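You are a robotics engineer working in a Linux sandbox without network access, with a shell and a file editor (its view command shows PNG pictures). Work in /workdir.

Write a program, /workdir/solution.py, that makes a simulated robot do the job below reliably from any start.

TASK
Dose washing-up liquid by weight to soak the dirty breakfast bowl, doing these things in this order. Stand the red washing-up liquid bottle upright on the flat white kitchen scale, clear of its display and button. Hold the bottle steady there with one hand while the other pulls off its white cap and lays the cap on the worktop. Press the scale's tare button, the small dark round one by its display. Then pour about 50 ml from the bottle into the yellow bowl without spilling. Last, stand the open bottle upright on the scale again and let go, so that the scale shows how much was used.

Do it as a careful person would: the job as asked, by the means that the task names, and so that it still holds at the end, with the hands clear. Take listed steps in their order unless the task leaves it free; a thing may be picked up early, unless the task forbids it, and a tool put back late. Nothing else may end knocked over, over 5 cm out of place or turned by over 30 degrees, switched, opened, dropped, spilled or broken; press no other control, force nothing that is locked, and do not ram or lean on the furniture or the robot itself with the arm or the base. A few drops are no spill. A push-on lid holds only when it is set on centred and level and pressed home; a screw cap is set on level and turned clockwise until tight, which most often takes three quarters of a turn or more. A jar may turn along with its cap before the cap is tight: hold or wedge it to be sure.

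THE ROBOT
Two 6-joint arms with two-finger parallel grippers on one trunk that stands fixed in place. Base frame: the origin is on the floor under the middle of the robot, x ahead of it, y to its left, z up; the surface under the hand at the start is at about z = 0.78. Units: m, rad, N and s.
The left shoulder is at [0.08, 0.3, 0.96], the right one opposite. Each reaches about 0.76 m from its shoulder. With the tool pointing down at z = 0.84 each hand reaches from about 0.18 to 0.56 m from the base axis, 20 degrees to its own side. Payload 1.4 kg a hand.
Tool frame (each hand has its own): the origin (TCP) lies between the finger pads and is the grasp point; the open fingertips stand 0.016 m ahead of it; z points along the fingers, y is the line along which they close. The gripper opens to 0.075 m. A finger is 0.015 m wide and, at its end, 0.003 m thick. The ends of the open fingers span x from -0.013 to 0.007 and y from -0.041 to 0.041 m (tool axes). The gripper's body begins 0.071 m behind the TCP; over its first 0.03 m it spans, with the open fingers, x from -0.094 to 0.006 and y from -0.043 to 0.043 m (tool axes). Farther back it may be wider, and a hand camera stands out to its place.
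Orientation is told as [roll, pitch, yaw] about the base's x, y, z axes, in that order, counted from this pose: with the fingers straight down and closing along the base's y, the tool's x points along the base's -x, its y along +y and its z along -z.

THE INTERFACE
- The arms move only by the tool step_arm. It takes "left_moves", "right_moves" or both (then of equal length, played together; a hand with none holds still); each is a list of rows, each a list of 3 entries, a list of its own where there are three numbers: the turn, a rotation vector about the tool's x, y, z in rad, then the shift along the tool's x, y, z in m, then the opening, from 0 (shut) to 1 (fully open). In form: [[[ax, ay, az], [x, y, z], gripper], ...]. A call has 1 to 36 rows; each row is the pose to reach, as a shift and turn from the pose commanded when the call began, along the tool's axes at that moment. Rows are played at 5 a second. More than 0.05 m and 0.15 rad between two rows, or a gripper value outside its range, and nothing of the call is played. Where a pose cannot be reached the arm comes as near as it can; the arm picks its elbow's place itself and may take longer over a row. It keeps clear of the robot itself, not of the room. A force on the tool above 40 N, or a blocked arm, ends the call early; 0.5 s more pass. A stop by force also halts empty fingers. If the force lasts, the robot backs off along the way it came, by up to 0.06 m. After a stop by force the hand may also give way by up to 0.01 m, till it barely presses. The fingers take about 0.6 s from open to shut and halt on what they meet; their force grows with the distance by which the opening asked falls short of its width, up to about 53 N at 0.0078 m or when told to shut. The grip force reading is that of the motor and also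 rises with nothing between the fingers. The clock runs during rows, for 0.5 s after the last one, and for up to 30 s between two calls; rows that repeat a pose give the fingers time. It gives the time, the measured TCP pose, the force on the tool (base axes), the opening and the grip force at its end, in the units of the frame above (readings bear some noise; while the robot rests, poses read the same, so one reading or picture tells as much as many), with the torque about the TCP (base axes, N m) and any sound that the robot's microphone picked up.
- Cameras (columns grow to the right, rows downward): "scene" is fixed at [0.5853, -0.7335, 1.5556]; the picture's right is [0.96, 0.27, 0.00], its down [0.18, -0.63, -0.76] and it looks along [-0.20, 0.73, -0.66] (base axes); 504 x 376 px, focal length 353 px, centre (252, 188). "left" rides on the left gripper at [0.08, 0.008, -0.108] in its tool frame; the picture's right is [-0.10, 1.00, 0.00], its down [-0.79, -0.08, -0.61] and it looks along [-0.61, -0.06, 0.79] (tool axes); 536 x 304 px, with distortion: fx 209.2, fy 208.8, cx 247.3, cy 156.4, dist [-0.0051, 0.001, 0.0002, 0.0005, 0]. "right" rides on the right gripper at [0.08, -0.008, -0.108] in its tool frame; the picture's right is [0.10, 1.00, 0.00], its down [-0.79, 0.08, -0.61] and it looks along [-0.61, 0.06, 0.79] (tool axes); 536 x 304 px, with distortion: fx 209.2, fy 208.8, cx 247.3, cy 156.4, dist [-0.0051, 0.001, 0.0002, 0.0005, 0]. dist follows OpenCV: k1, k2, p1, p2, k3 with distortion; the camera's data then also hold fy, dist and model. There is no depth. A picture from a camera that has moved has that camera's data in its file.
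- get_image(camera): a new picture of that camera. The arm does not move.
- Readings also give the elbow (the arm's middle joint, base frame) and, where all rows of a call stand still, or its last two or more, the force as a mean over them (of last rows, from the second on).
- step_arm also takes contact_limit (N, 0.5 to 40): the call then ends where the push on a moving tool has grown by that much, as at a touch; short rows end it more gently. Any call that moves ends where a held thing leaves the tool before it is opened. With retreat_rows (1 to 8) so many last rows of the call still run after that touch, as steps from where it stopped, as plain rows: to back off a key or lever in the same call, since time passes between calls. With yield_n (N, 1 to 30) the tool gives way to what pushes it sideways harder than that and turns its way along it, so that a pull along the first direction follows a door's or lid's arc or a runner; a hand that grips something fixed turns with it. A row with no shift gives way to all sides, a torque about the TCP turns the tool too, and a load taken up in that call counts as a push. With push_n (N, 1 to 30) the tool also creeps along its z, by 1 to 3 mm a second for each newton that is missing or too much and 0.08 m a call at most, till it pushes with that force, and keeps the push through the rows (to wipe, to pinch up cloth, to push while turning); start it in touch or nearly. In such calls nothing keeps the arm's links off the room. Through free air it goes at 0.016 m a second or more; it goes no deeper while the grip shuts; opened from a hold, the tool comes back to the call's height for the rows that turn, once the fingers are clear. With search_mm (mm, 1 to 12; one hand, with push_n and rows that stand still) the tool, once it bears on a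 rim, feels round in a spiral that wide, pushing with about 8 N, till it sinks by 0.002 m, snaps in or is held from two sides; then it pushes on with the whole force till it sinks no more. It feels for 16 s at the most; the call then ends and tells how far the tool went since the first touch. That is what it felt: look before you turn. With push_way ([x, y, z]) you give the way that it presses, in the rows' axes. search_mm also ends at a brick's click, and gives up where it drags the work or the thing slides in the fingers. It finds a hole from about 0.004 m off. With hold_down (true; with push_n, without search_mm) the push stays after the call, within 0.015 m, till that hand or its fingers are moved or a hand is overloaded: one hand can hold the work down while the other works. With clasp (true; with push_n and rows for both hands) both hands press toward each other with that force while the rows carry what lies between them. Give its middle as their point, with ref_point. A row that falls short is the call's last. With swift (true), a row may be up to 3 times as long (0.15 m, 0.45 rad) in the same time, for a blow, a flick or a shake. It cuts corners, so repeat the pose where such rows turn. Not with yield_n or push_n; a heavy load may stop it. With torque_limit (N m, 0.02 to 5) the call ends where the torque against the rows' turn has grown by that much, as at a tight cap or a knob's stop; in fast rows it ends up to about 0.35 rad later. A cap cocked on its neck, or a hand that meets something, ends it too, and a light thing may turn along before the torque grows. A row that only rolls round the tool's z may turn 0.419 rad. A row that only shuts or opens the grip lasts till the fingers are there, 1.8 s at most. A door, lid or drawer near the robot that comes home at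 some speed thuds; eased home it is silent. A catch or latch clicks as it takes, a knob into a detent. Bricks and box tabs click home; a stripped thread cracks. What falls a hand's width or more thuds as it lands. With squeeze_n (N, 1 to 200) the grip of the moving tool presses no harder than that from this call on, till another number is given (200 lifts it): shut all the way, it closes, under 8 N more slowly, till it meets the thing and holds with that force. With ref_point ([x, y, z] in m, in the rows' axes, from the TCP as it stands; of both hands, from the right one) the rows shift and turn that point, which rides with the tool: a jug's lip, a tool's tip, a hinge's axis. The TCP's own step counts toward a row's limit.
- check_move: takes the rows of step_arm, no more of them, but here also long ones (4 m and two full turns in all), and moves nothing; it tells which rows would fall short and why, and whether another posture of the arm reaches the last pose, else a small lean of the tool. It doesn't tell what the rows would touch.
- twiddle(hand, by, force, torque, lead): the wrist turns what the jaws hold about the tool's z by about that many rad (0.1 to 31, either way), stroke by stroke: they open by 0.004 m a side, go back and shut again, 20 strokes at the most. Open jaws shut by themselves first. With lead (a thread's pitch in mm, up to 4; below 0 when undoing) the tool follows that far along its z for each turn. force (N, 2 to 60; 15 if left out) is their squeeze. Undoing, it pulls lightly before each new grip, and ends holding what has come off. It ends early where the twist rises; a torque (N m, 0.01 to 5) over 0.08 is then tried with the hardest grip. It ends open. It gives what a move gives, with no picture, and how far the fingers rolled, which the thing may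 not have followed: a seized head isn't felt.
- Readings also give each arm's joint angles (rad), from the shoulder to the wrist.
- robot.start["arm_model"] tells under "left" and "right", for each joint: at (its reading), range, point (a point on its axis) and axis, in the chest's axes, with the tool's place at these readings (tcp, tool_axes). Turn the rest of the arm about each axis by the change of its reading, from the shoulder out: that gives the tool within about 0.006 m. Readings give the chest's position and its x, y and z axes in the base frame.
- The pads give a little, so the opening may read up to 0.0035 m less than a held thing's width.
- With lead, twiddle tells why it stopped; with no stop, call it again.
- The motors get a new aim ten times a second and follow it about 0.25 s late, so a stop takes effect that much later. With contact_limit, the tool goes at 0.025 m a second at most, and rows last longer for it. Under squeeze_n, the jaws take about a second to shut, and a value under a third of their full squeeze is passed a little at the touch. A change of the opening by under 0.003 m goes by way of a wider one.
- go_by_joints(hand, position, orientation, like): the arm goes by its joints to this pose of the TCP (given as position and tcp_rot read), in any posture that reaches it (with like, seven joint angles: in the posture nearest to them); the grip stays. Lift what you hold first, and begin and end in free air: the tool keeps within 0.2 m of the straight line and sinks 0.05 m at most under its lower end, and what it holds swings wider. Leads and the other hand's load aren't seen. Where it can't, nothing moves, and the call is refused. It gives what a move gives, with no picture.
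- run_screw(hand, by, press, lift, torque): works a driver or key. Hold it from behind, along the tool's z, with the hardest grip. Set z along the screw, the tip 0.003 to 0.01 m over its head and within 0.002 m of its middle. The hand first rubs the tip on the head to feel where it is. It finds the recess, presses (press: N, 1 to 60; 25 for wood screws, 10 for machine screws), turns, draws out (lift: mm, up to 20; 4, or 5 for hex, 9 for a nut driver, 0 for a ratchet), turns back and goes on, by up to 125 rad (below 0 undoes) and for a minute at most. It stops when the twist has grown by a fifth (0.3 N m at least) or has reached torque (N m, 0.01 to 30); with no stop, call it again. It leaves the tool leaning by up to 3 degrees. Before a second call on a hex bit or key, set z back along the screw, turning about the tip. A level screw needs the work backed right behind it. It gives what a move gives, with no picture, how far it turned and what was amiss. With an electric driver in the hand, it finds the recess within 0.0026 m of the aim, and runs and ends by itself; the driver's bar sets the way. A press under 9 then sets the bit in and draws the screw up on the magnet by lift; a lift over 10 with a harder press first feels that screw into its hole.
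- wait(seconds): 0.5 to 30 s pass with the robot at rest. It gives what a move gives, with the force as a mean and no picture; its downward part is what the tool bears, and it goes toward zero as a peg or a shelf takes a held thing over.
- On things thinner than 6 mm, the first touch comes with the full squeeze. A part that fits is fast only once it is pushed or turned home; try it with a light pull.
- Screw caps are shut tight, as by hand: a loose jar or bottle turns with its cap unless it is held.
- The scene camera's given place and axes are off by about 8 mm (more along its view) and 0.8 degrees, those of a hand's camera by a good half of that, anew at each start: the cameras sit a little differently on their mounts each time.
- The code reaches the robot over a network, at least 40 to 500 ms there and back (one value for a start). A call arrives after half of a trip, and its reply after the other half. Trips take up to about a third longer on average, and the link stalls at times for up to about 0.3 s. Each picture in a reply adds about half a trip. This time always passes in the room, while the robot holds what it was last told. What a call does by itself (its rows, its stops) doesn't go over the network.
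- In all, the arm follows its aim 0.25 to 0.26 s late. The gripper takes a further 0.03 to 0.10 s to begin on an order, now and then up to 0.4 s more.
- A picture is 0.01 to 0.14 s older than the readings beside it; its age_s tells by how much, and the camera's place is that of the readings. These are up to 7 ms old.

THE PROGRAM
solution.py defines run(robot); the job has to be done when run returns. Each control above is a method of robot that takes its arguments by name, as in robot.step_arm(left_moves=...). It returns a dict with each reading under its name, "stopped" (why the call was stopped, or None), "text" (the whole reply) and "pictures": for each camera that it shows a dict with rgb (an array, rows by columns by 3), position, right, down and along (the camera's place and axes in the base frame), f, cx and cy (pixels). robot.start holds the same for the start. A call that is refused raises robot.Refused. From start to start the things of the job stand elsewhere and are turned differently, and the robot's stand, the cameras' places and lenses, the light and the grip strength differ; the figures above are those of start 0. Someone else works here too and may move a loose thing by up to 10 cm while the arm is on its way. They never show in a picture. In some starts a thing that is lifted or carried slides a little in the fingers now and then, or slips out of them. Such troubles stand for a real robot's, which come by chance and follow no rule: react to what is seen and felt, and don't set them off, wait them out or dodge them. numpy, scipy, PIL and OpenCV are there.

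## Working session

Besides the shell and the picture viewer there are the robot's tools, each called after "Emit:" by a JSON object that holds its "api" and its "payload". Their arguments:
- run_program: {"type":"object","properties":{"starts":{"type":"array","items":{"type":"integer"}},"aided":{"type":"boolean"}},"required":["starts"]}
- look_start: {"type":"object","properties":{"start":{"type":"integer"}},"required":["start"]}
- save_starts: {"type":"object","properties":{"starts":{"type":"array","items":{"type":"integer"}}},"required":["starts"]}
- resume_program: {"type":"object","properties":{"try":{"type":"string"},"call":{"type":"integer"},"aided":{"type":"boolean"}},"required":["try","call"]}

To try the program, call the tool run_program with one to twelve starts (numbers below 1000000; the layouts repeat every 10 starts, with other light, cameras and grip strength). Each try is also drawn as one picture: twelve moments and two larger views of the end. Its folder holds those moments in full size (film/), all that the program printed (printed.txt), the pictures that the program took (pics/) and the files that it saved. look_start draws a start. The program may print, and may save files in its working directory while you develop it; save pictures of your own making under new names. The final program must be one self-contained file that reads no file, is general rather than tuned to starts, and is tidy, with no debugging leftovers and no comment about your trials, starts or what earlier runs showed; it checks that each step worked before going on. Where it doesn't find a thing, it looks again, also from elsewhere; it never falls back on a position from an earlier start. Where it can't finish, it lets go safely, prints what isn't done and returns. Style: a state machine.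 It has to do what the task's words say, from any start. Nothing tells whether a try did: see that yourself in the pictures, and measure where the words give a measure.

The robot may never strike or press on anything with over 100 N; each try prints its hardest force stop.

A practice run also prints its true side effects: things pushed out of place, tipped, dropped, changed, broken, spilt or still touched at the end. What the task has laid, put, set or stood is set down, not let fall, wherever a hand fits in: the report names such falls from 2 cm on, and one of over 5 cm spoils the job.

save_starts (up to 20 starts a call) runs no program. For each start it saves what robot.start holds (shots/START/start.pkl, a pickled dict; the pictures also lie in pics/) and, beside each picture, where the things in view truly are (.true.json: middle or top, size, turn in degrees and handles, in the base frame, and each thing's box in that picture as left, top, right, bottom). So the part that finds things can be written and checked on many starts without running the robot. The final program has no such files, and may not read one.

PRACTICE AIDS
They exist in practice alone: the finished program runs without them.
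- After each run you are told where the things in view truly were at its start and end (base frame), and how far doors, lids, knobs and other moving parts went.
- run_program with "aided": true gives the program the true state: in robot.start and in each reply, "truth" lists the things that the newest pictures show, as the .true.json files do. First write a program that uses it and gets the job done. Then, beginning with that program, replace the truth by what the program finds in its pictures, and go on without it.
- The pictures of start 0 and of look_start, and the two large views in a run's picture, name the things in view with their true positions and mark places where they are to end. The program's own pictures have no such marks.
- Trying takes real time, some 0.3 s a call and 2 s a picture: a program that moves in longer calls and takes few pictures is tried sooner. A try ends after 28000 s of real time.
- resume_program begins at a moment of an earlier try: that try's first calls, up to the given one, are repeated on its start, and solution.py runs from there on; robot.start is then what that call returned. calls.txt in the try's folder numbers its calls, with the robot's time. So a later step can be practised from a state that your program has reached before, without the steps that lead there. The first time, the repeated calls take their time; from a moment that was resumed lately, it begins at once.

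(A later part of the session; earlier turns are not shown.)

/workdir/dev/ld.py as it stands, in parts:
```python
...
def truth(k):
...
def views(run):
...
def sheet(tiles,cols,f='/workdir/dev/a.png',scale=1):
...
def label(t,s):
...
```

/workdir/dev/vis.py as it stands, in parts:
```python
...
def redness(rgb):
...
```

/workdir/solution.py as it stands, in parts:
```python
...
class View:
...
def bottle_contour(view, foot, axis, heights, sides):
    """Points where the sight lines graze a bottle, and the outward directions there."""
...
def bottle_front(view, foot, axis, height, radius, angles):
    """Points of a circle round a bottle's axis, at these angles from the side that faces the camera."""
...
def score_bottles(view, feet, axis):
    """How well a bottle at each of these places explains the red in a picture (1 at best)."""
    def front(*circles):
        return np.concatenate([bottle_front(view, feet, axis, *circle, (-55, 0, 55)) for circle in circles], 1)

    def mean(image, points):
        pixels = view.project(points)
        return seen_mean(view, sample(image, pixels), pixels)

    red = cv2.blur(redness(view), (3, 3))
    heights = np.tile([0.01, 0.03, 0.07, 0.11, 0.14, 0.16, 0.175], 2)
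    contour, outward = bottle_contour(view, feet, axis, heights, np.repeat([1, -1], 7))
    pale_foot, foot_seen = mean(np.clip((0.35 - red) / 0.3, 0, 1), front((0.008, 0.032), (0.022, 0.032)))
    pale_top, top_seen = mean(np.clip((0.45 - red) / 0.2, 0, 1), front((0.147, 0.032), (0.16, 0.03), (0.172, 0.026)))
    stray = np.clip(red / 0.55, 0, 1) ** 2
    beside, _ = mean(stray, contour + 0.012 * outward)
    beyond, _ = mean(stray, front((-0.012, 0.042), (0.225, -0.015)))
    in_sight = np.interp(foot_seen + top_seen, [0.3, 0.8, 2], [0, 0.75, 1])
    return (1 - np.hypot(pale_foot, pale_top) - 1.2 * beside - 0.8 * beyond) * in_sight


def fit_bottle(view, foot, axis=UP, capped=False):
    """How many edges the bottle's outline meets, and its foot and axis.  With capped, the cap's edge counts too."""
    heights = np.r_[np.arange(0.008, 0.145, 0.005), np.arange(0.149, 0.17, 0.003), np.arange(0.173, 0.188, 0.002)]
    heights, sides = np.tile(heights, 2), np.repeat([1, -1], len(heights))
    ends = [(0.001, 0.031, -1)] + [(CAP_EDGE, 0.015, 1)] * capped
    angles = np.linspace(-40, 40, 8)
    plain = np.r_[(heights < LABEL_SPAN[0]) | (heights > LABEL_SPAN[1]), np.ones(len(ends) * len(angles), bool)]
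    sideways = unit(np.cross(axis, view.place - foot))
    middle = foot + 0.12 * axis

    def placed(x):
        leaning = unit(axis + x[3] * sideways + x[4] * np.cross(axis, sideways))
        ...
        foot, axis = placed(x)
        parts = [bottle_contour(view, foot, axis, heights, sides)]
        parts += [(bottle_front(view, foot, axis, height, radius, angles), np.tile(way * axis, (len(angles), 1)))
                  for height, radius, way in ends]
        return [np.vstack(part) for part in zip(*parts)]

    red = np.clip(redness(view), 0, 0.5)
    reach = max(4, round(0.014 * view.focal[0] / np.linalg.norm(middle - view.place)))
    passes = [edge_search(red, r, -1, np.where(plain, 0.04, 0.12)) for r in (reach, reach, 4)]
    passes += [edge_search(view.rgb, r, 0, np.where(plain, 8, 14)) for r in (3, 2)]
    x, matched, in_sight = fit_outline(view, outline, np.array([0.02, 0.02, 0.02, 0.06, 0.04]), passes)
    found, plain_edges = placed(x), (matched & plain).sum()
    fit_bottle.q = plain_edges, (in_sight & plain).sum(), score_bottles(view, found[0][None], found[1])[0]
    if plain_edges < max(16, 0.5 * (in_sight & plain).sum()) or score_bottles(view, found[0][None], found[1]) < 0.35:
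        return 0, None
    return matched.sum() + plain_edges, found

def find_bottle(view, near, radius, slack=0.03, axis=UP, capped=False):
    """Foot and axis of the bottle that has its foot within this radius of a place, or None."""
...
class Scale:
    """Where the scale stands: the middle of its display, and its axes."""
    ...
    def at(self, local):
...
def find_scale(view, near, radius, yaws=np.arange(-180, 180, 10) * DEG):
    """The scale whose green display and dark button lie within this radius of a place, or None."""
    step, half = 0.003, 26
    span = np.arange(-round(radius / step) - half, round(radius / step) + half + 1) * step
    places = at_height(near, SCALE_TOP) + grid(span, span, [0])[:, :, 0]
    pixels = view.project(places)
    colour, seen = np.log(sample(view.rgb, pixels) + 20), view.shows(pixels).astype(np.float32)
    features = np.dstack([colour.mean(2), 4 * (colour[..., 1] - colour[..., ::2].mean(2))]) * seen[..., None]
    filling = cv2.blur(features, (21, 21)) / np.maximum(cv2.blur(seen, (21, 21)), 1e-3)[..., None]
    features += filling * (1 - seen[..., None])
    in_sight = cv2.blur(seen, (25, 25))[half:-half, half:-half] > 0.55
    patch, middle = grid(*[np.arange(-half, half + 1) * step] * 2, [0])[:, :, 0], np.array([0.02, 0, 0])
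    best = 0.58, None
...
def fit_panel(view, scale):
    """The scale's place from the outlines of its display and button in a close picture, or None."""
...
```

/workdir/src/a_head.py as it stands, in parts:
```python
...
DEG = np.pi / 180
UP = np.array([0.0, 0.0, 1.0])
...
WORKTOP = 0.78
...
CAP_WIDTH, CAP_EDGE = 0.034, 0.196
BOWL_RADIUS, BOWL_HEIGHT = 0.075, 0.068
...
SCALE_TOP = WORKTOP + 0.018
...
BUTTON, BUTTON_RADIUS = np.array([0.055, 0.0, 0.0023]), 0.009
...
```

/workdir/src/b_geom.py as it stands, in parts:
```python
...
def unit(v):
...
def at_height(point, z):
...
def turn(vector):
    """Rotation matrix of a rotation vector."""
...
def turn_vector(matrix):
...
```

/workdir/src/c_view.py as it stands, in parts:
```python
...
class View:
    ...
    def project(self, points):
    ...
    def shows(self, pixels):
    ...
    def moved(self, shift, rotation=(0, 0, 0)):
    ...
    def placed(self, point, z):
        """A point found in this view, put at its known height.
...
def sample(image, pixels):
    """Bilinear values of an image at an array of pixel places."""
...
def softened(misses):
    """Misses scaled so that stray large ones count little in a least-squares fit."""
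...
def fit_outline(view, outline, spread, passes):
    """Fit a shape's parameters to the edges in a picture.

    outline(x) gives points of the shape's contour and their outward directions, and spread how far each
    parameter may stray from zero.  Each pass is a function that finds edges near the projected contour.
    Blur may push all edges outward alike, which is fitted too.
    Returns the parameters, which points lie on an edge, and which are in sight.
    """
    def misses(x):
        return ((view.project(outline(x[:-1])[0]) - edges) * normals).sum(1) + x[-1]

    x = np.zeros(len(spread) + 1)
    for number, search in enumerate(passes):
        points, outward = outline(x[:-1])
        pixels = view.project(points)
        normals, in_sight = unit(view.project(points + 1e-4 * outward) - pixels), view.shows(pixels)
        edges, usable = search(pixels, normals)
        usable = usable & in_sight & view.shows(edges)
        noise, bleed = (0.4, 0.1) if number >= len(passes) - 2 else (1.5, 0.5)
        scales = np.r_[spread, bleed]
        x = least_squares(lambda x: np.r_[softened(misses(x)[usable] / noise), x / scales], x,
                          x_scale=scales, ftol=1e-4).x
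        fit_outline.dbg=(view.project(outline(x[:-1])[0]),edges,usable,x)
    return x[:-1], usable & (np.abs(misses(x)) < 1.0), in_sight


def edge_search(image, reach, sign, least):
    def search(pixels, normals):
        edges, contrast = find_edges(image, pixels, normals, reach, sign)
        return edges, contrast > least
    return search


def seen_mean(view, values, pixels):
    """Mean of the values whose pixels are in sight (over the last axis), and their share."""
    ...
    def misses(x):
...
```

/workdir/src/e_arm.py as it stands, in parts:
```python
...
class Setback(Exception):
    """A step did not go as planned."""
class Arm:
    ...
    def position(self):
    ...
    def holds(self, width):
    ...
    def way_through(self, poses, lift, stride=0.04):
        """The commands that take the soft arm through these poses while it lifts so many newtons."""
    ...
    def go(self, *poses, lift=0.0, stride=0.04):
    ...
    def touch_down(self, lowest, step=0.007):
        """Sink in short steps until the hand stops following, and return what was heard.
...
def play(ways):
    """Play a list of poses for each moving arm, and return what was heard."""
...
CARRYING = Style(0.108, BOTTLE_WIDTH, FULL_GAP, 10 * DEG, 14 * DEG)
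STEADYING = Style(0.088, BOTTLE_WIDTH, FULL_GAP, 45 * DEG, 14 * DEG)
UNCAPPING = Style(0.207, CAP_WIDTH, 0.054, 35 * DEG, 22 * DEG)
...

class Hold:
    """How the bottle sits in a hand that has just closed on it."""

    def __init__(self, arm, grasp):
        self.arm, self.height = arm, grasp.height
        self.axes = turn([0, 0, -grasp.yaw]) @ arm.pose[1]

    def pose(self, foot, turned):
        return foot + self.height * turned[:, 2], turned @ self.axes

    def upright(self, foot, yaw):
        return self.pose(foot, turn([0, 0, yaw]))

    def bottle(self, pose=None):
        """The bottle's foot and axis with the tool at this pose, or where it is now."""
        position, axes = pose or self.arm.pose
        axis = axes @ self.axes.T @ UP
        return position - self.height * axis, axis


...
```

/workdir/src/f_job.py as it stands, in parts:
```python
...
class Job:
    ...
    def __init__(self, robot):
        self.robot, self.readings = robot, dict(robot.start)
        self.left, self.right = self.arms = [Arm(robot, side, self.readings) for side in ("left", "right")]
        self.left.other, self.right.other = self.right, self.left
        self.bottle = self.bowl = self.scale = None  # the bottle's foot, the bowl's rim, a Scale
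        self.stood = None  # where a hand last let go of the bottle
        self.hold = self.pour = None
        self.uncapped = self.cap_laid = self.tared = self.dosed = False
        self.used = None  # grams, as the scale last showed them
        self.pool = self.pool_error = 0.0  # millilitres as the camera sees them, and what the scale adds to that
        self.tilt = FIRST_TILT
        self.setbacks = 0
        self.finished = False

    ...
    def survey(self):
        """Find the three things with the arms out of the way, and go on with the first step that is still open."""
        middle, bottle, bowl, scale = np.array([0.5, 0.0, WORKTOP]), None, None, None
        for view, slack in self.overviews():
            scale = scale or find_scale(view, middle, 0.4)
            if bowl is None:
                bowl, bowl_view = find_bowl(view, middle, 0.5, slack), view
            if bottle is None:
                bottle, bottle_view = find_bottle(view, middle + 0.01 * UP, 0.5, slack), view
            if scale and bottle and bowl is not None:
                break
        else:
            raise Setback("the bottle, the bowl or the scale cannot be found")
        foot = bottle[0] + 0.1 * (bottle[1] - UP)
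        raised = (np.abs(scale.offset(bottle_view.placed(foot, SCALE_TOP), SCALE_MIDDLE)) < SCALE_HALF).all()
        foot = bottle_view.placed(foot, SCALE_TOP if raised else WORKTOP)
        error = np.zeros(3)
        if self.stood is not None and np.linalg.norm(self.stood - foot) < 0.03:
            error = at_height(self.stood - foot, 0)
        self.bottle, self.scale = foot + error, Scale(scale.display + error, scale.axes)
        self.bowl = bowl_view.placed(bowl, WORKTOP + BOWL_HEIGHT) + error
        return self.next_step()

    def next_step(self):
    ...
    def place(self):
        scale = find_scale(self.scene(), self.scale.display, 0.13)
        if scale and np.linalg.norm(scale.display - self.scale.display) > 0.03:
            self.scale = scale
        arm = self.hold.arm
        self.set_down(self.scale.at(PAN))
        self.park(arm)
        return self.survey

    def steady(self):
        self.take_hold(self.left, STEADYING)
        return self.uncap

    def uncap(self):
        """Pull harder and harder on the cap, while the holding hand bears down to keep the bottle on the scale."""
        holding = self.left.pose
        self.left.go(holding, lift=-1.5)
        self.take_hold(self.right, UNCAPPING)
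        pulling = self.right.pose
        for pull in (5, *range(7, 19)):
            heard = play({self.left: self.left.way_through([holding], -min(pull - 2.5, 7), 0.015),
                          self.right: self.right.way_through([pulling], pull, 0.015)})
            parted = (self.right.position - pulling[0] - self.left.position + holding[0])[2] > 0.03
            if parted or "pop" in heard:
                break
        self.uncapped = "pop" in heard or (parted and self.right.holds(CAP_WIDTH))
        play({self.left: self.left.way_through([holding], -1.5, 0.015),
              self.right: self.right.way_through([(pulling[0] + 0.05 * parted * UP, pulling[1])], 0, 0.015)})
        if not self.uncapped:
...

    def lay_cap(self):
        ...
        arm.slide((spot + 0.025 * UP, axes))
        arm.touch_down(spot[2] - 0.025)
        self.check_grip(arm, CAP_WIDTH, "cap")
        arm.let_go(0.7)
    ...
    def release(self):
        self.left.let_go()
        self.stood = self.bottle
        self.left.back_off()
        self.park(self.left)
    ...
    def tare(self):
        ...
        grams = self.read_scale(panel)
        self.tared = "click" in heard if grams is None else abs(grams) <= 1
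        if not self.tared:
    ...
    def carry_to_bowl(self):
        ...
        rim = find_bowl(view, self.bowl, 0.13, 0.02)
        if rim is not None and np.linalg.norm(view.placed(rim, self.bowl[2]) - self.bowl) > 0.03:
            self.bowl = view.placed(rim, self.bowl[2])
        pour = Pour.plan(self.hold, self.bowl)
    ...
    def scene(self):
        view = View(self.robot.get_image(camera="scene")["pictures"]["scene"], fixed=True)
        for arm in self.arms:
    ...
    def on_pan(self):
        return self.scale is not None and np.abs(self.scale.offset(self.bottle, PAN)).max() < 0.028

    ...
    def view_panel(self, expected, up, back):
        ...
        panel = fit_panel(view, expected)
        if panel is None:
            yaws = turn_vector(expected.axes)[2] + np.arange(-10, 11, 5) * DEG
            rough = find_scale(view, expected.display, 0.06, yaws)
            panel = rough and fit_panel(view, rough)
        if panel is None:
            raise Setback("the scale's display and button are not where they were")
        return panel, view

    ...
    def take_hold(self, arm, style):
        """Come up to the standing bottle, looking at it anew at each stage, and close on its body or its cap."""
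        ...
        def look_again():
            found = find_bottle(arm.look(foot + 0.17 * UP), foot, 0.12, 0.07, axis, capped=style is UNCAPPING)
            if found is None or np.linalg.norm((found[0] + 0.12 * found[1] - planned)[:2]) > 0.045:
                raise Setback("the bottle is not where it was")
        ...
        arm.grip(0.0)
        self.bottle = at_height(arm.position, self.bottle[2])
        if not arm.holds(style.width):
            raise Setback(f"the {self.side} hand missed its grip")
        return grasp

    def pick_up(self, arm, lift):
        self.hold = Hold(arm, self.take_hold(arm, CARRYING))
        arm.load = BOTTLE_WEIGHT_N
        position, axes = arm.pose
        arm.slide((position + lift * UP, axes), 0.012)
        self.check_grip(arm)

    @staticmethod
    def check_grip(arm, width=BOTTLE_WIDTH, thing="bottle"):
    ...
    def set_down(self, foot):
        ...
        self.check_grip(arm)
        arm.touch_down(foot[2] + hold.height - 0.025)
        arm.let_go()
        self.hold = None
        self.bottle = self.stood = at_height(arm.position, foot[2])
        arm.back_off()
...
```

View /workdir/dev/a.png

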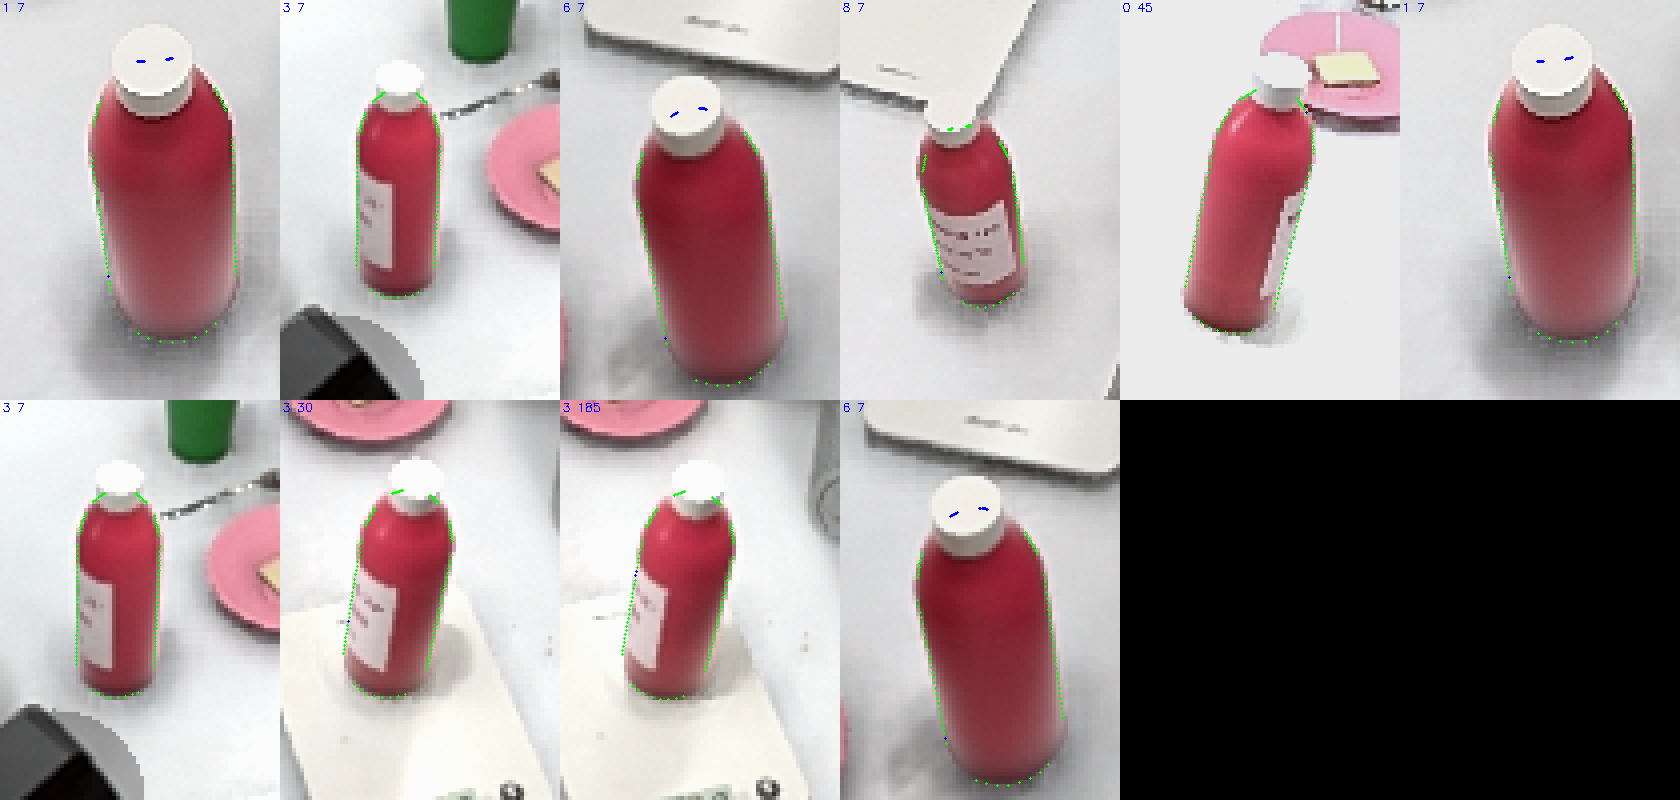

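```bash
cd /workdir && cat > dev/t26.py <<'E'
exec(open('/workdir/dev/ld.py').read())
_fb=fit_bottle
def fit_bottle(*a):
    r=_fb(*a); ALL.append((r[0],r[1],fit_bottle.q,fit_outline.dbg)); return r
for run,i in (('010_start1',7),('010_start3',7),('010_start6',7),('010_start8',7),('011_start0',45),('011_start3',30),('010_start2',7),('010_start9',7)):
    v=[v for v in views(run) if v.i==i][0]; ALL=[]; find_bottle(v,np.array([.5,0,.79]),.5,.02); ALL.sort(key=lambda a:-a[0])
    for a in ALL[:1]+[a for a in ALL if a[0]>.3 and np.linalg.norm(a[1][0]-ALL[0][1][0])>.05][:1]:
        f,ax=a[1]; R=cv2.morphologyEx(redness(v), cv2.MORPH_CLOSE, np.ones((9, 9)))
        print(run,i,np.round(a[2],2),v.project(f).round(),*[(sample(R,v.project(bottle_front(v,f,ax,h,r,(-55,-35,0,35,55))))*100).round().astype(int) for h,r in ((.008,.032),(.022,.032),(.143,.032),(.153,.031),(.163,.028))])
E
python3 dev/t26.py
```

```text
010_start1 7 [0.64 0.19] [225. 336.] [ 8 10 18 14 12] [15 20 29 20 15] [45 48 52 55 54] [51 56 54 60 60] [57 60 57 62 63]
010_start3 7 [0.9 0.6] [250. 153.] [11 21 37 32 24] [18 34 48 41 30] [60 63 61 58 56] [62 65 63 60 59] [60 62 63 62 60]
010_start6 7 [0.68 0.46] [188. 338.] [16 24 32 21 14] [22 33 41 27 18] [56 58 58 62 58] [60 62 60 64 62] [63 64 62 66 64]
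010_start8 7 [0.81 0.39] [204. 238.] [ 8 13 23 25 20] [13 21 36 30 23] [33 32 28 46 52] [46 50 53 57 56] [53 54 57 61 60]
011_start0 45 [0.86 0.57] [337. 232.] [25 34 42 31 17] [27 38 45 36 22] [54 57 59 57 53] [55 58 61 60 57] [55 59 62 61 59]
011_start3 30 [0.9 0.5] [300. 199.] [11 18 29 28 19] [19 30 41 35 25] [55 58 59 59 53] [58 60 62 61 58] [59 61 63 64 62]
010_start2 7 [0.94 0.84] [305. 177.] [21 42 54 47 34] [30 48 55 52 41] [60 64 61 58 56] [59 63 61 59 56] [53 61 61 59 57]
010_start2 7 [0.8  0.61] [336. 380.] [1 1 4 5 3] [1 1 4 4 3] [30 37 40 33 29] [30 38 37 33 30] [35 40 34 29 25]
010_start9 7 [0.82 0.71] [266. 168.] [34 41 40 22 11] [36 46 49 38 20] [51 57 56 55 52] [56 59 59 58 55] [54 58 60 59 58]
010_start9 7 [0.81 0.67] [266. 168.] [25 33 38 23 13] [31 44 49 39 22] [45 54 55 52 48] [55 59 58 58 54] [55 59 60 59 57]
```

```bash
cd /workdir && python3 - <<'E'
import re
p='src/d_find.py'; s=open(p).read()
old=s[s.index("    def front(*circles):"):s.index("    heights = np.array([0.01, 0.025, 0.06")]
new='''    def front(spread, *circles):
        return np.concatenate([bottle_front(view, feet, axis, *circle, (-spread, 0, spread)) for circle in circles], 1)

    def mean(image, points):
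        pixels = view.project(points)
        return seen_mean(view, sample(image, pixels), pixels)

    highlights_filled = cv2.morphologyEx(redness(view), cv2.MORPH_CLOSE, np.ones((9, 9)))
    pale_foot, foot_seen = mean(np.clip((0.26 - highlights_filled) / 0.17, 0, 1) ** 2,
                                front(40, (0.01, 0.032), (0.024, 0.032)))
    pale_top, top_seen = mean(np.clip((0.42 - highlights_filled) / 0.25, 0, 1),
                              front(55, (0.145, 0.032), (0.154, 0.031), (0.163, 0.028)))
    stray = np.clip(redness(view) / 0.5, 0, 1) ** 2
'''
s=s.replace(old,new).replace("front((-play, 0.03 + play), (0.213 + play, -0.015))","front(55, (-play, 0.03 + play), (0.213 + play, -0.015))")
s=s.replace('''    heights = np.r_[np.arange(0.008, 0.145, 0.005), np.arange(0.149, 0.17, 0.003), np.arange(0.173, 0.188, 0.002)]
''','''    neck_shows = unit(view.place - foot - 0.18 * axis) @ axis < 0.72
    heights = np.r_[np.arange(8, 145, 5), np.arange(149, 170, 3), np.arange(173, 188 * neck_shows, 2)] * 1e-3
''')
open(p,'w').write(s)
E
python3 dev/t25.py '01*' & python3 dev/t23.py '011*'; wait
```

```text
010_start0 7 q 0.81 [0.81 1.  ] [-8.  2.] other 0.00
010_start1 7 q 0.55 [0.77 0.72] [-12.  -9.] other 0.00
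010_start11 7 q 0.88 [0.88 1.  ] [6. 4.] other 0.00
010_start2 7 q 0.93 [0.94 1.  ] [-7. -3.] other 0.00
010_start3 7 q 0.87 [0.88 0.98] [-12.  27.] other 0.00
010_start5 7 q 0.94 [0.94 1.  ] [-8. 14.] other 0.00
010_start6 7 q 0.81 [0.84 0.97] [-8. 14.] other 0.00
010_start7 7 q 0.74 [0.83 0.89] [-14. -13.] other 0.00
010_start8 7 q 0.79 [0.89 0.89] [10.  0.] other 0.00
010_start9 7 q 0.79 [0.81 0.98] [-25.  12.] other 0.00
011_start0 7 q 0.81 [0.81 1.  ] [-8.  2.] other 0.00
011_start0 45 q 0.78 [0.87 0.89] [-7.  5.] other 0.23
011_start1 7 q 0.55 [0.77 0.72] [-12.  -9.] other 0.00
011_start1 90 q 0.86 [0.86 1.  ] [-14. -16.] other 0.00
011_start2 7 q 0.93 [0.94 1.  ] [-7. -4.] other 0.00
011_start2 63 q 0.83 [0.91 0.91] [-5. -2.] other 0.37
011_start3 7 q 0.87 [0.88 0.98] [-12.  27.] other 0.00
011_start3 30 q 0.85 [0.88 0.97] [-7. 24.] other 0.00
011_start3 185 q 0.83 [0.89 0.93] [-8. 23.] other 0.00
011_start5 7 q 0.94 [0.94 1.  ] [-8. 14.] other 0.00
011_start5 35 q 0.74 [0.91 0.82] [-6. 14.] other 0.00
011_start6 7 q 0.82 [0.85 0.97] [-8. 14.] other 0.00
011_start6 31 q 0.84 [0.84 1.  ] [-7. 15.] other 0.00
0 66 UNCAP back 0.053 q 0.52 [0.88 0.59] [-7.  1. 15.] [-7.6 -5.2] other 0.21
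0 94 UNCAP back 0.069 q 0.50 [0.87 0.57] [-8.  0. 17.] [-8.  -5.9] other 0.19
0 117 UNCAP back 0.093 q 0.44 [0.66 0.67] [-0.  8. 17.] [-3.7  0.3] other 0.00
0 123 UNCAP back 0.044 q 0.50 [0.88 0.57] [-8. -0. 16.] [-8.5 -5.7] other 0.22
2 65 STEADY back 0.142 q 0.60 [0.74 0.81] [ 10. -24.   8.] [-4.8  3.7] other 0.00
2 72 STEADY back 0.030 q 0.05 [0.63 0.09] [ 5. -8. 16.] [-0.9 -0.2] other 0.00
2 180 STEADY back 0.058 q 0.23 [0.53 0.44] [ 2. -6. 15.] [-1.2 -1.2] other 0.07
3 34 FETCH back 0.093 q 0.68 [0.76 0.89] [-3. -4. 22.] [-0.8  0.1] other 0.00
3 36 FETCH back 0.066 q 0.67 [0.75 0.9 ] [-4. -6. 24.] [-1.8  1.2] other 0.00
3 39 FETCH back 0.035 q 0.51 [0.72 0.71] [-7. -4. 18.] [-3.   2.3] other 0.29
3 92 FETCH back 0.091 q 0.69 [0.78 0.89] [-2. -4. 22.] [-0.5 -0.2] other 0.00
3 94 FETCH back 0.064 q 0.63 [0.71 0.89] [-4. -6. 24.] [-1.4  1.1] other 0.00
3 152 FETCH back 0.025 q 0.46 [0.65 0.71] [-6. -2. 18.] [-2.1  2.1] other 0.19
3 155 FETCH back 0.038 q 0.52 [0.73 0.7 ] [-7. -2. 19.] [-2.8  1.9] other 0.20
5 91 UNCAP back 0.026 q 0.43 [0.81 0.53] [ 6.  2. -9.] [ 1.9 -3.5] other 0.17
5 237 LIFT back 0.055 q 0.36 [0.84 0.42] [10.  6. -9.] [ 3. -1.] other 0.28
6 41 FETCH back 0.042 q 0.55 [0.87 0.63] [-8. -1. 14.] [0.4 2.5] other 0.25
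91 best q pct [0.0542 0.4449 0.5286 0.6262 0.7746] other [0.2771 0.3855 0.4582] err [0.0118 0.0201 0.0271] 59.549638748168945
```

```bash
cd /workdir && cat > dev/t27.py <<'E'
exec(open('/workdir/dev/ld.py').read())
_fb=fit_bottle
def fit_bottle(*a):
    r=_fb(*a); ALL.append((r[0],r[1],fit_bottle.q,fit_outline.dbg)); return r
tiles=[]
for spec in sys.argv[1:]:
    run,i=spec.split(':'); v=[v for v in views(run) if v.i==int(i)][0]; ALL=[]
    foot=np.array(v.d['known']['washing-up liquid bottle']['centre'])-.105*UP
    find_bottle(v,foot,.12,.07,UP,v.state=='UNCAP'); best=max(ALL,key=lambda a:a[0]); print(spec,np.round(best[2],2),best[1][0]-foot)
    img=label(v.rgb*(1-.3*v.hidden[...,None]),''); P,E,U,x=best[3]
    for a,u in zip(P,U): cv2.circle(img,(int(a[0]+.5),int(a[1]+.5)),1,(0,255,0) if u else (0,0,255),-1)
    f,ax=best[1]; pl=4*np.linalg.norm(f+.12*ax-v.place)/v.focal[0]; H=np.array([0.01, 0.025, 0.06, 0.1, 0.125, 0.145, 0.16, 0.175])
    for sd in (1,-1):
        c,o=bottle_contour(v,f,ax,H,np.full(8,sd))
        for a in v.project(c+pl*o): cv2.circle(img,(int(a[0]+.5),int(a[1]+.5)),1,(255,255,0),-1)
    for sp,h,r in ((40,.01,.032),(40,.024,.032),(55,.145,.032),(55,.154,.031),(55,.163,.028)):
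        for a in v.project(bottle_front(v,f,ax,h,r,(-sp,0,sp))): cv2.circle(img,(int(a[0]+.5),int(a[1]+.5)),1,(0,255,255),-1)
    tiles.append(label(img[:,110:390],spec))
sheet(tiles,3,scale=1.8)
E
python3 dev/t27.py 011_start2:72 011_start2:180 011_start5:237; grep -n -B12 -A1 "^#72 .*find_bottle" runs/011_start2/trace.txt | grep find_b; grep -n -B12 -A1 "^#180 .*find_bottle" runs/011_start2/trace.txt | grep find_b
```

```text
011_start2:72 [0.6  0.12] [ 0.007  -0.0062  0.0174]
011_start2:180 [0.56 0.42] [ 0.0043 -0.0051  0.015 ]
011_start5:237 [0.84 0.43] [ 0.0052  0.0078 -0.009 ]
86-#63 t=82   find_bowl 0.485 -0.292 0.861  (0.2s)
87-#63 t=82   find_bottle 0.582 0.025 0.893 lean 0.5 3.2 q 51 54 0.6929 (0.3s)
91-#65 t=87   find_bottle 0.597 -0.008 0.910 lean -4.8 3.4 q 29 36 0.7493 (0.2s)
93-#67 t=88   find_bottle 0.591 0.008 0.909 lean -4.4 7.9 q 31 36 0.7722 (0.2s)
95-#69 t=90   find_bottle 0.589 0.014 0.904 lean -4.7 10.1 q 29 43 0.6891 (0.3s)
98:#72 t=93   find_bottle 0.592 0.012 0.900 lean -1.2 1.0 q 18 27 0.4332 (0.3s)
236-#174 t=221   find_bowl 0.485 -0.292 0.861  (0.2s)
237-#174 t=221   find_bottle 0.590 0.018 0.898 lean 0.4 2.2 q 53 54 0.6574 (0.3s)
241-#176 t=226   find_bottle 0.602 -0.004 0.911 lean -4.2 3.9 q 30 36 0.7402 (0.2s)
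243-#178 t=227   find_bottle 0.597 0.011 0.908 lean -3.4 5.9 q 29 36 0.7732 (0.2s)
245:#180 t=229   find_bottle 0.595 0.015 0.905 lean -3.3 6.6 q 24 45 0.8162 (0.3s)
```

View /workdir/dev/a.png

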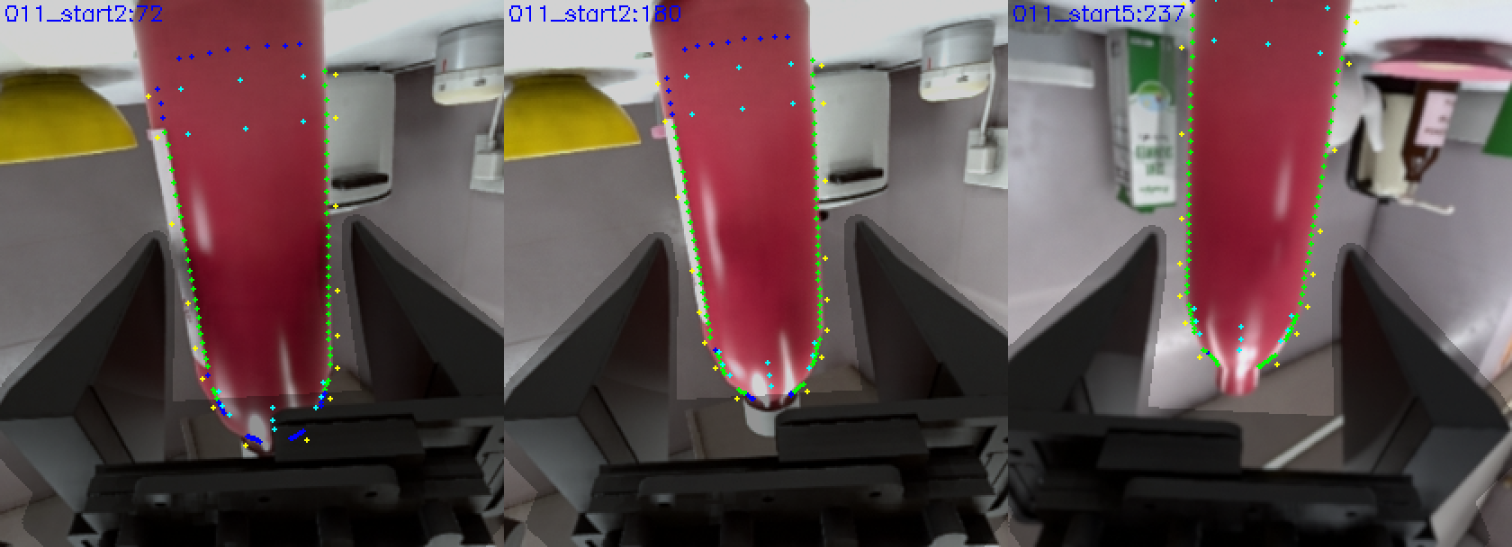

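```bash
cd /workdir && python3 - <<'E'
p='src/d_find.py'; s=open(p).read()
old=s[s.index("    def mean(image, points):"):s.index("    in_sight = np.interp(foot_seen")]
new='''    def paleness(points, enough):
        pixels = view.project(points)
        return seen_mean(view, np.clip((enough - sample(highlights_filled, pixels)) / 0.19, 0, 1) ** 2, pixels)

    def stray(points):
        pixels = view.project(points)
        return seen_mean(view, np.clip(sample(red, pixels) / 0.5, 0, 1) ** 2, pixels)[0]

    red = redness(view)
    highlights_filled = cv2.morphologyEx(red, cv2.MORPH_CLOSE, np.ones((9, 9)))
    shoulder_gleams = (view.place - feet[:, None]) @ axis < 0.17
    pale_foot, foot_seen = paleness(front(40, (0.01, 0.032), (0.024, 0.032)), 0.26)
    pale_top, top_seen = paleness(front(55, (0.144, 0.032), (0.153, 0.031), (0.162, 0.028)),
                                  np.where(shoulder_gleams, 0.3, 0.44))
    heights = np.array([0.01, 0.025, 0.06, 0.1, 0.125, 0.145, 0.16, 0.175])
    sides = [bottle_contour(view, feet, axis, heights, np.full(len(heights), side)) for side in (1, -1)]
    beside = np.maximum(*[stray(contour + play * outward) for contour, outward in sides])
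    beyond = stray(front(55, (-play, 0.03 + play), (0.213 + play, -0.015)))
'''
s=s.replace(old,new)
s=s.replace("passes = [edge_search(red, r, -1, np.where(plain, 0.04, 0.12)) for r in (reach, reach, 4)]","passes = [edge_search(red, r, -1, np.where(plain, 0.04, 0.12), np.where(plain, 1, 0.12)) for r in (reach, reach, 4)]")
open(p,'w').write(s)
p='src/c_view.py'; s=open(p).read()
s=s.replace('''        edges, usable = search(pixels, normals)
        usable = usable & in_sight & view.shows(edges)
''','''        edges, weights = search(pixels, normals)
        weights = np.sqrt(weights * in_sight * view.shows(edges))
''').replace("softened(misses(x)[usable] / noise), x / scales]","weights * softened(misses(x) / noise), x / scales]").replace("edges,usable,x)","edges,weights>0,x)").replace("return x[:-1], usable & (np","return x[:-1], (weights > 0) & (np")
s=s.replace('''def edge_search(image, reach, sign, least):''','''def edge_search(image, reach, sign, least, weights=1.0):''').replace("return edges, contrast > least","return edges, (contrast > least) * weights")
s=s.replace("Each pass is a function that finds edges near the projected contour.","Each pass is a function that finds and weights edges near the contour.")
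open(p,'w').write(s)
E
python3 dev/t25.py '01*' | awk '{print $1,$2,$4,$NF}' | tr '\n' ';' & python3 dev/t23.py '011*' > /tmp/o; wait; echo; cat /tmp/o
```

```text
010_start0 7 0.81 0.00;010_start1 7 0.72 0.00;010_start11 7 0.88 0.00;010_start2 7 0.93 0.00;010_start3 7 0.88 0.00;010_start5 7 0.94 0.00;010_start6 7 0.84 0.00;010_start7 7 0.76 0.00;010_start8 7 0.81 0.00;010_start9 7 0.81 0.00;011_start0 7 0.81 0.00;011_start0 45 0.79 0.25;011_start1 7 0.68 0.00;011_start1 90 0.84 0.00;011_start2 7 0.93 0.00;011_start2 63 0.83 0.00;011_start3 7 0.88 0.00;011_start3 30 0.87 0.00;011_start3 185 0.87 0.00;011_start5 7 0.94 0.00;011_start5 35 0.74 0.00;011_start6 7 0.83 0.00;011_start6 31 0.83 0.00;
0 66 UNCAP back 0.053 q 0.52 [0.86 0.6 ] [-8. -0. 15.] [-7.7 -5.6] other 0.23
0 94 UNCAP back 0.069 q 0.50 [0.88 0.57] [-8.  0. 17.] [-8.  -5.6] other 0.22
0 123 UNCAP back 0.044 q 0.50 [0.88 0.57] [-8. -0. 16.] [-8.2 -5.5] other 0.21
3 34 FETCH back 0.093 q 0.69 [0.78 0.89] [-3. -4. 22.] [-0.7  0.1] other 0.00
3 36 FETCH back 0.066 q 0.68 [0.72 0.95] [-4. -7. 24.] [-1.8  1.6] other 0.00
3 39 FETCH back 0.035 q 0.62 [0.7  0.88] [-7. -4. 18.] [-2.9  2.3] other 0.00
3 92 FETCH back 0.091 q 0.69 [0.78 0.89] [-3. -4. 22.] [-0.5 -0.2] other 0.00
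3 94 FETCH back 0.064 q 0.70 [0.74 0.95] [-4. -6. 24.] [-2.3  1.8] other 0.00
3 152 FETCH back 0.025 q 0.68 [0.74 0.92] [-6. -2. 19.] [-1.4  1.4] other 0.00
3 155 FETCH back 0.038 q 0.62 [0.7 0.9] [-6. -2. 19.] [-2.8  2. ] other 0.00
5 91 UNCAP back 0.026 q 0.42 [0.77 0.54] [  6.   2. -10.] [ 2.6 -2.3] other 0.29
6 41 FETCH back 0.042 q 0.69 [0.85 0.81] [-7. -1. 14.] [0.9 2. ] other 0.00
91 best q pct [0.4167 0.4958 0.6099 0.691  0.7897] other [0.3175 0.3918 0.4976] err [0.0117 0.02   0.0256] 44.08107829093933
```

```bash
cd /workdir && cat > dev/ed.py <<'E'
def edit(p,*pairs):
    p='/workdir/src/'+p; s=open(p).read()
    for a,b in zip(pairs[::2],pairs[1::2]):
        if isinstance(a,tuple):
            i=s.index(a[0]); j=s.index(a[1],i+1); s=s[:i]+b+s[j:]
        else:
            assert s.count(a)==1,(s.count(a),a); s=s.replace(a,b)
    open(p,'w').write(s)
E
python3 - <<'E'
exec(open('/workdir/dev/ed.py').read())
edit('d_find.py',"places = at_height(near, SCALE_TOP) + grid","places = near + grid",
'''"""The scale whose green display and dark button lie within this radius of a place, or None."""''','''"""The scale whose green display and dark button lie level with a place and within this radius, or None."""''')
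edit('e_arm.py',
('class Hold:','    def upright'),'''class Hold:
    """How the bottle sits in a hand that has just closed on it, and how much too high that hand reads."""

    def __init__(self, arm, grasp, foot):
        self.arm, self.height = arm, grasp.height
        self.axes = turn([0, 0, -grasp.yaw]) @ arm.pose[1]
        self.excess = (arm.position[2] - grasp.height - foot[2]) * UP

    def pose(self, foot, turned):
        return foot + self.height * turned[:, 2] + self.excess, turned @ self.axes

''',
"return position - self.height * axis, axis","return position - self.excess - self.height * axis, axis")
edit('f_job.py',
"        self.stood = None  # where a hand last let go of the bottle\n","        self.scene_error = np.zeros(3)\n",
"scale = scale or find_scale(view, middle, 0.4)","scale = scale or find_scale(view, at_height(middle, SCALE_TOP), 0.4)",
("        foot = bottle_view.placed(foot, SCALE_TOP if raised","        return self.next_step()"),'''        self.bottle = bottle_view.placed(foot, SCALE_TOP if raised else WORKTOP)
        self.bowl, self.scale = bowl_view.placed(bowl, WORKTOP + BOWL_HEIGHT), scale
''',
("        scale = find_scale(self.scene(), self.scale.display, 0.13)","        arm = self.hold.arm"),'''        self.scale = find_scale(self.scene(), self.scale.display, 0.13) or self.scale
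''',
'''        self.take_hold(self.left, STEADYING)
''','''        self.take_hold(self.left, STEADYING)
        if not self.on_pan():
            raise Setback("the bottle has left the middle of the scale")
''',
('''        """Pull harder and harder on the cap''','''        play({self.left: self.left.way_through([holding], -1.5'''),'''        """Pull and rock the cap harder and harder, while the holding hand keeps the bottle down on the scale."""
        holding = self.left.pose
        self.left.go(holding, lift=-1.5)
        self.take_hold(self.right, UNCAPPING)
        pulling, heard = self.right.pose, ""
        for pull, rock in ((5, 0), (6, 3), (6, -3), (7, 5), (7, -5), (8, 8), (8, -8)):
            rocked = pulling[0], pulling[1] @ turn([0, 0, rock * DEG])
            heard += play({self.left: self.left.way_through([holding], 2.5 - pull, 0.015),
                           self.right: self.right.way_through([rocked], pull, 0.015)})
            parted = (self.right.position - pulling[0] - self.left.position + holding[0])[2] > 0.018
            if parted:
                break
        self.uncapped = parted and ("pop" in heard or self.right.holds(CAP_WIDTH))
''',
"arm.touch_down(spot[2] - 0.025)","arm.touch_down(spot[2] - 0.03)",
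"        self.stood = self.bottle\n","",
'''"click" in heard if grams is None else abs(grams) <= 1''','''"click" in heard if grams is None else abs(grams) < 10''',
"        if rim is not None and np.linalg.norm(view.placed(rim, self.bowl[2]) - self.bowl) > 0.03:\n","        if rim is not None:\n",
'''["pictures"]["scene"], fixed=True)''','''["pictures"]["scene"], fixed=True).moved(self.scene_error)''',
"PAN)).max() < 0.028","PAN)).max() < 0.033",
('''        if panel is None:
            yaws =''','''        if panel is None:
            raise Setback("the scale's'''),'''        yaws = turn_vector(expected.axes)[2] + np.arange(-10, 11, 5) * DEG
        for higher in (0, 0.012, -0.012, 0.024, -0.024, 0.036):
            if panel is None:
                rough = find_scale(view, expected.display + higher * UP, 0.06, yaws)
                panel = rough and fit_panel(view, rough)
''',
"planned)[:2]) > 0.045:","planned)[:2]) > 0.06:",
'''        self.bottle = at_height(arm.position, self.bottle[2])
        if not arm.holds(style.width):
            raise Setback(f"the {self.side} hand missed its grip")
        return grasp
''','''        if not arm.holds(style.width):
            raise Setback(f"the {arm.side} hand missed its grip")
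        self.correct(at_height(arm.position - self.bottle, 0))
        return grasp

    def correct(self, error):
        """A hand has met the bottle this far from where it was seen; a small error holds for the other things too."""
        self.bottle = self.bottle + error
        if max(np.linalg.norm(error), np.linalg.norm(self.scene_error + error)) < 0.04:
            self.scene_error, self.bowl = self.scene_error + error, self.bowl + error
            self.scale = Scale(self.scale.display + error, self.scale.axes)
''',
"        self.hold = Hold(arm, self.take_hold(arm, CARRYING))\n","        grasp = self.take_hold(arm, CARRYING)\n        self.hold = Hold(arm, grasp, self.bottle)\n",
"arm.touch_down(foot[2] + hold.height - 0.025)","arm.touch_down(hold.upright(foot, yaw)[0][2] - 0.03)",
"self.bottle = self.stood = at_height","self.bottle = at_height",
)
E
cat > dev/t28.py <<'E'
exec(open('/workdir/dev/ld.py').read())
tiles=[]
runs=[os.path.basename(r) for g in sys.argv[1:] for r in sorted(glob.glob('/workdir/runs/'+g))]
for run in runs:
  for v in [v for v in views(run) if v.cam=='right' and v.state in('TARE','WEIGH')]:
    ex=Scale(truth(v.start)['scale']+[0,-.086,.009],np.eye(3)); out=[]
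    for h in (0,.012,-.012,.024,-.024,.036):
        r=find_scale(v,ex.display+h*UP,.06,np.arange(-10,11,5)*DEG); p=r and fit_panel(v,r); out.append('%.2f:%s'%(find_scale.score,'-' if not p else ((p.at(BUTTON)-ex.at(BUTTON))*1e3).round().astype(int)))
    print(run,v.i,*out); tiles.append(label(v.rgb,f'{v.start} {v.i}'))
sheet(tiles[:6],3)
E
python3 dev/t28.py '011*'
```

```text
011_start0 148 0.65:- 0.71:[ 4  4 23] 0.68:[4 4 3] 0.79:[ 4  4 23] 0.58:- 0.79:[ 0  3 24]
011_start0 151 0.58:- 0.68:[-2  8 14] 0.59:- 0.62:- 0.63:- 0.58:-
011_start0 156 0.61:[5 4 1] 0.70:[ 6  4 21] 0.65:[12  4 -1] 0.77:[ 5  4 21] 0.58:- 0.74:[ 3  4 22]
011_start0 159 0.58:- 0.67:[-2  8 14] 0.58:- 0.59:- 0.59:- 0.58:-
011_start0 164 0.64:- 0.70:[ 3  4 22] 0.68:[5 4 2] 0.79:[ 3  4 22] 0.58:- 0.78:[ 1  4 23]
011_start0 169 0.59:[6 4 1] 0.70:[10  4 18] 0.64:- 0.77:[ 8  4 19] 0.58:- 0.74:[ 2  3 22]
011_start0 171 0.58:- 0.68:[-2  8 13] 0.58:- 0.58:- 0.61:- 0.58:-
011_start0 176 0.60:- 0.70:[ 5  4 21] 0.65:[9 4 1] 0.77:[ 6  4 20] 0.58:- 0.75:[ 2  4 22]
011_start0 181 0.60:[3 4 2] 0.69:[ 5  4 21] 0.65:- 0.77:[ 7  4 20] 0.58:- 0.76:[ 2  4 22]
011_start0 183 0.58:- 0.70:[-2  7 13] 0.58:- 0.58:- 0.60:- 0.58:-
011_start5 214 0.78:[-7 -4 -6] 0.70:[-8 -4 -5] 0.85:[  7  -4 -14] 0.58:- 0.87:[ 11  -4 -17] 0.58:-
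011_start5 217 0.70:[ 4  5 -9] 0.58:- 0.79:[  6   5 -10] 0.58:- 0.75:[  6   5 -10] 0.58:-
011_start5 227 0.74:[ 3  2 -8] 0.59:- 0.81:[ 4  2 -9] 0.58:- 0.78:[ 4  2 -9] 0.58:-
011_start5 229 0.76:[  3   0 -10] 0.63:- 0.83:[  6   0 -11] 0.58:- 0.83:[  7   0 -11] 0.58:-
```

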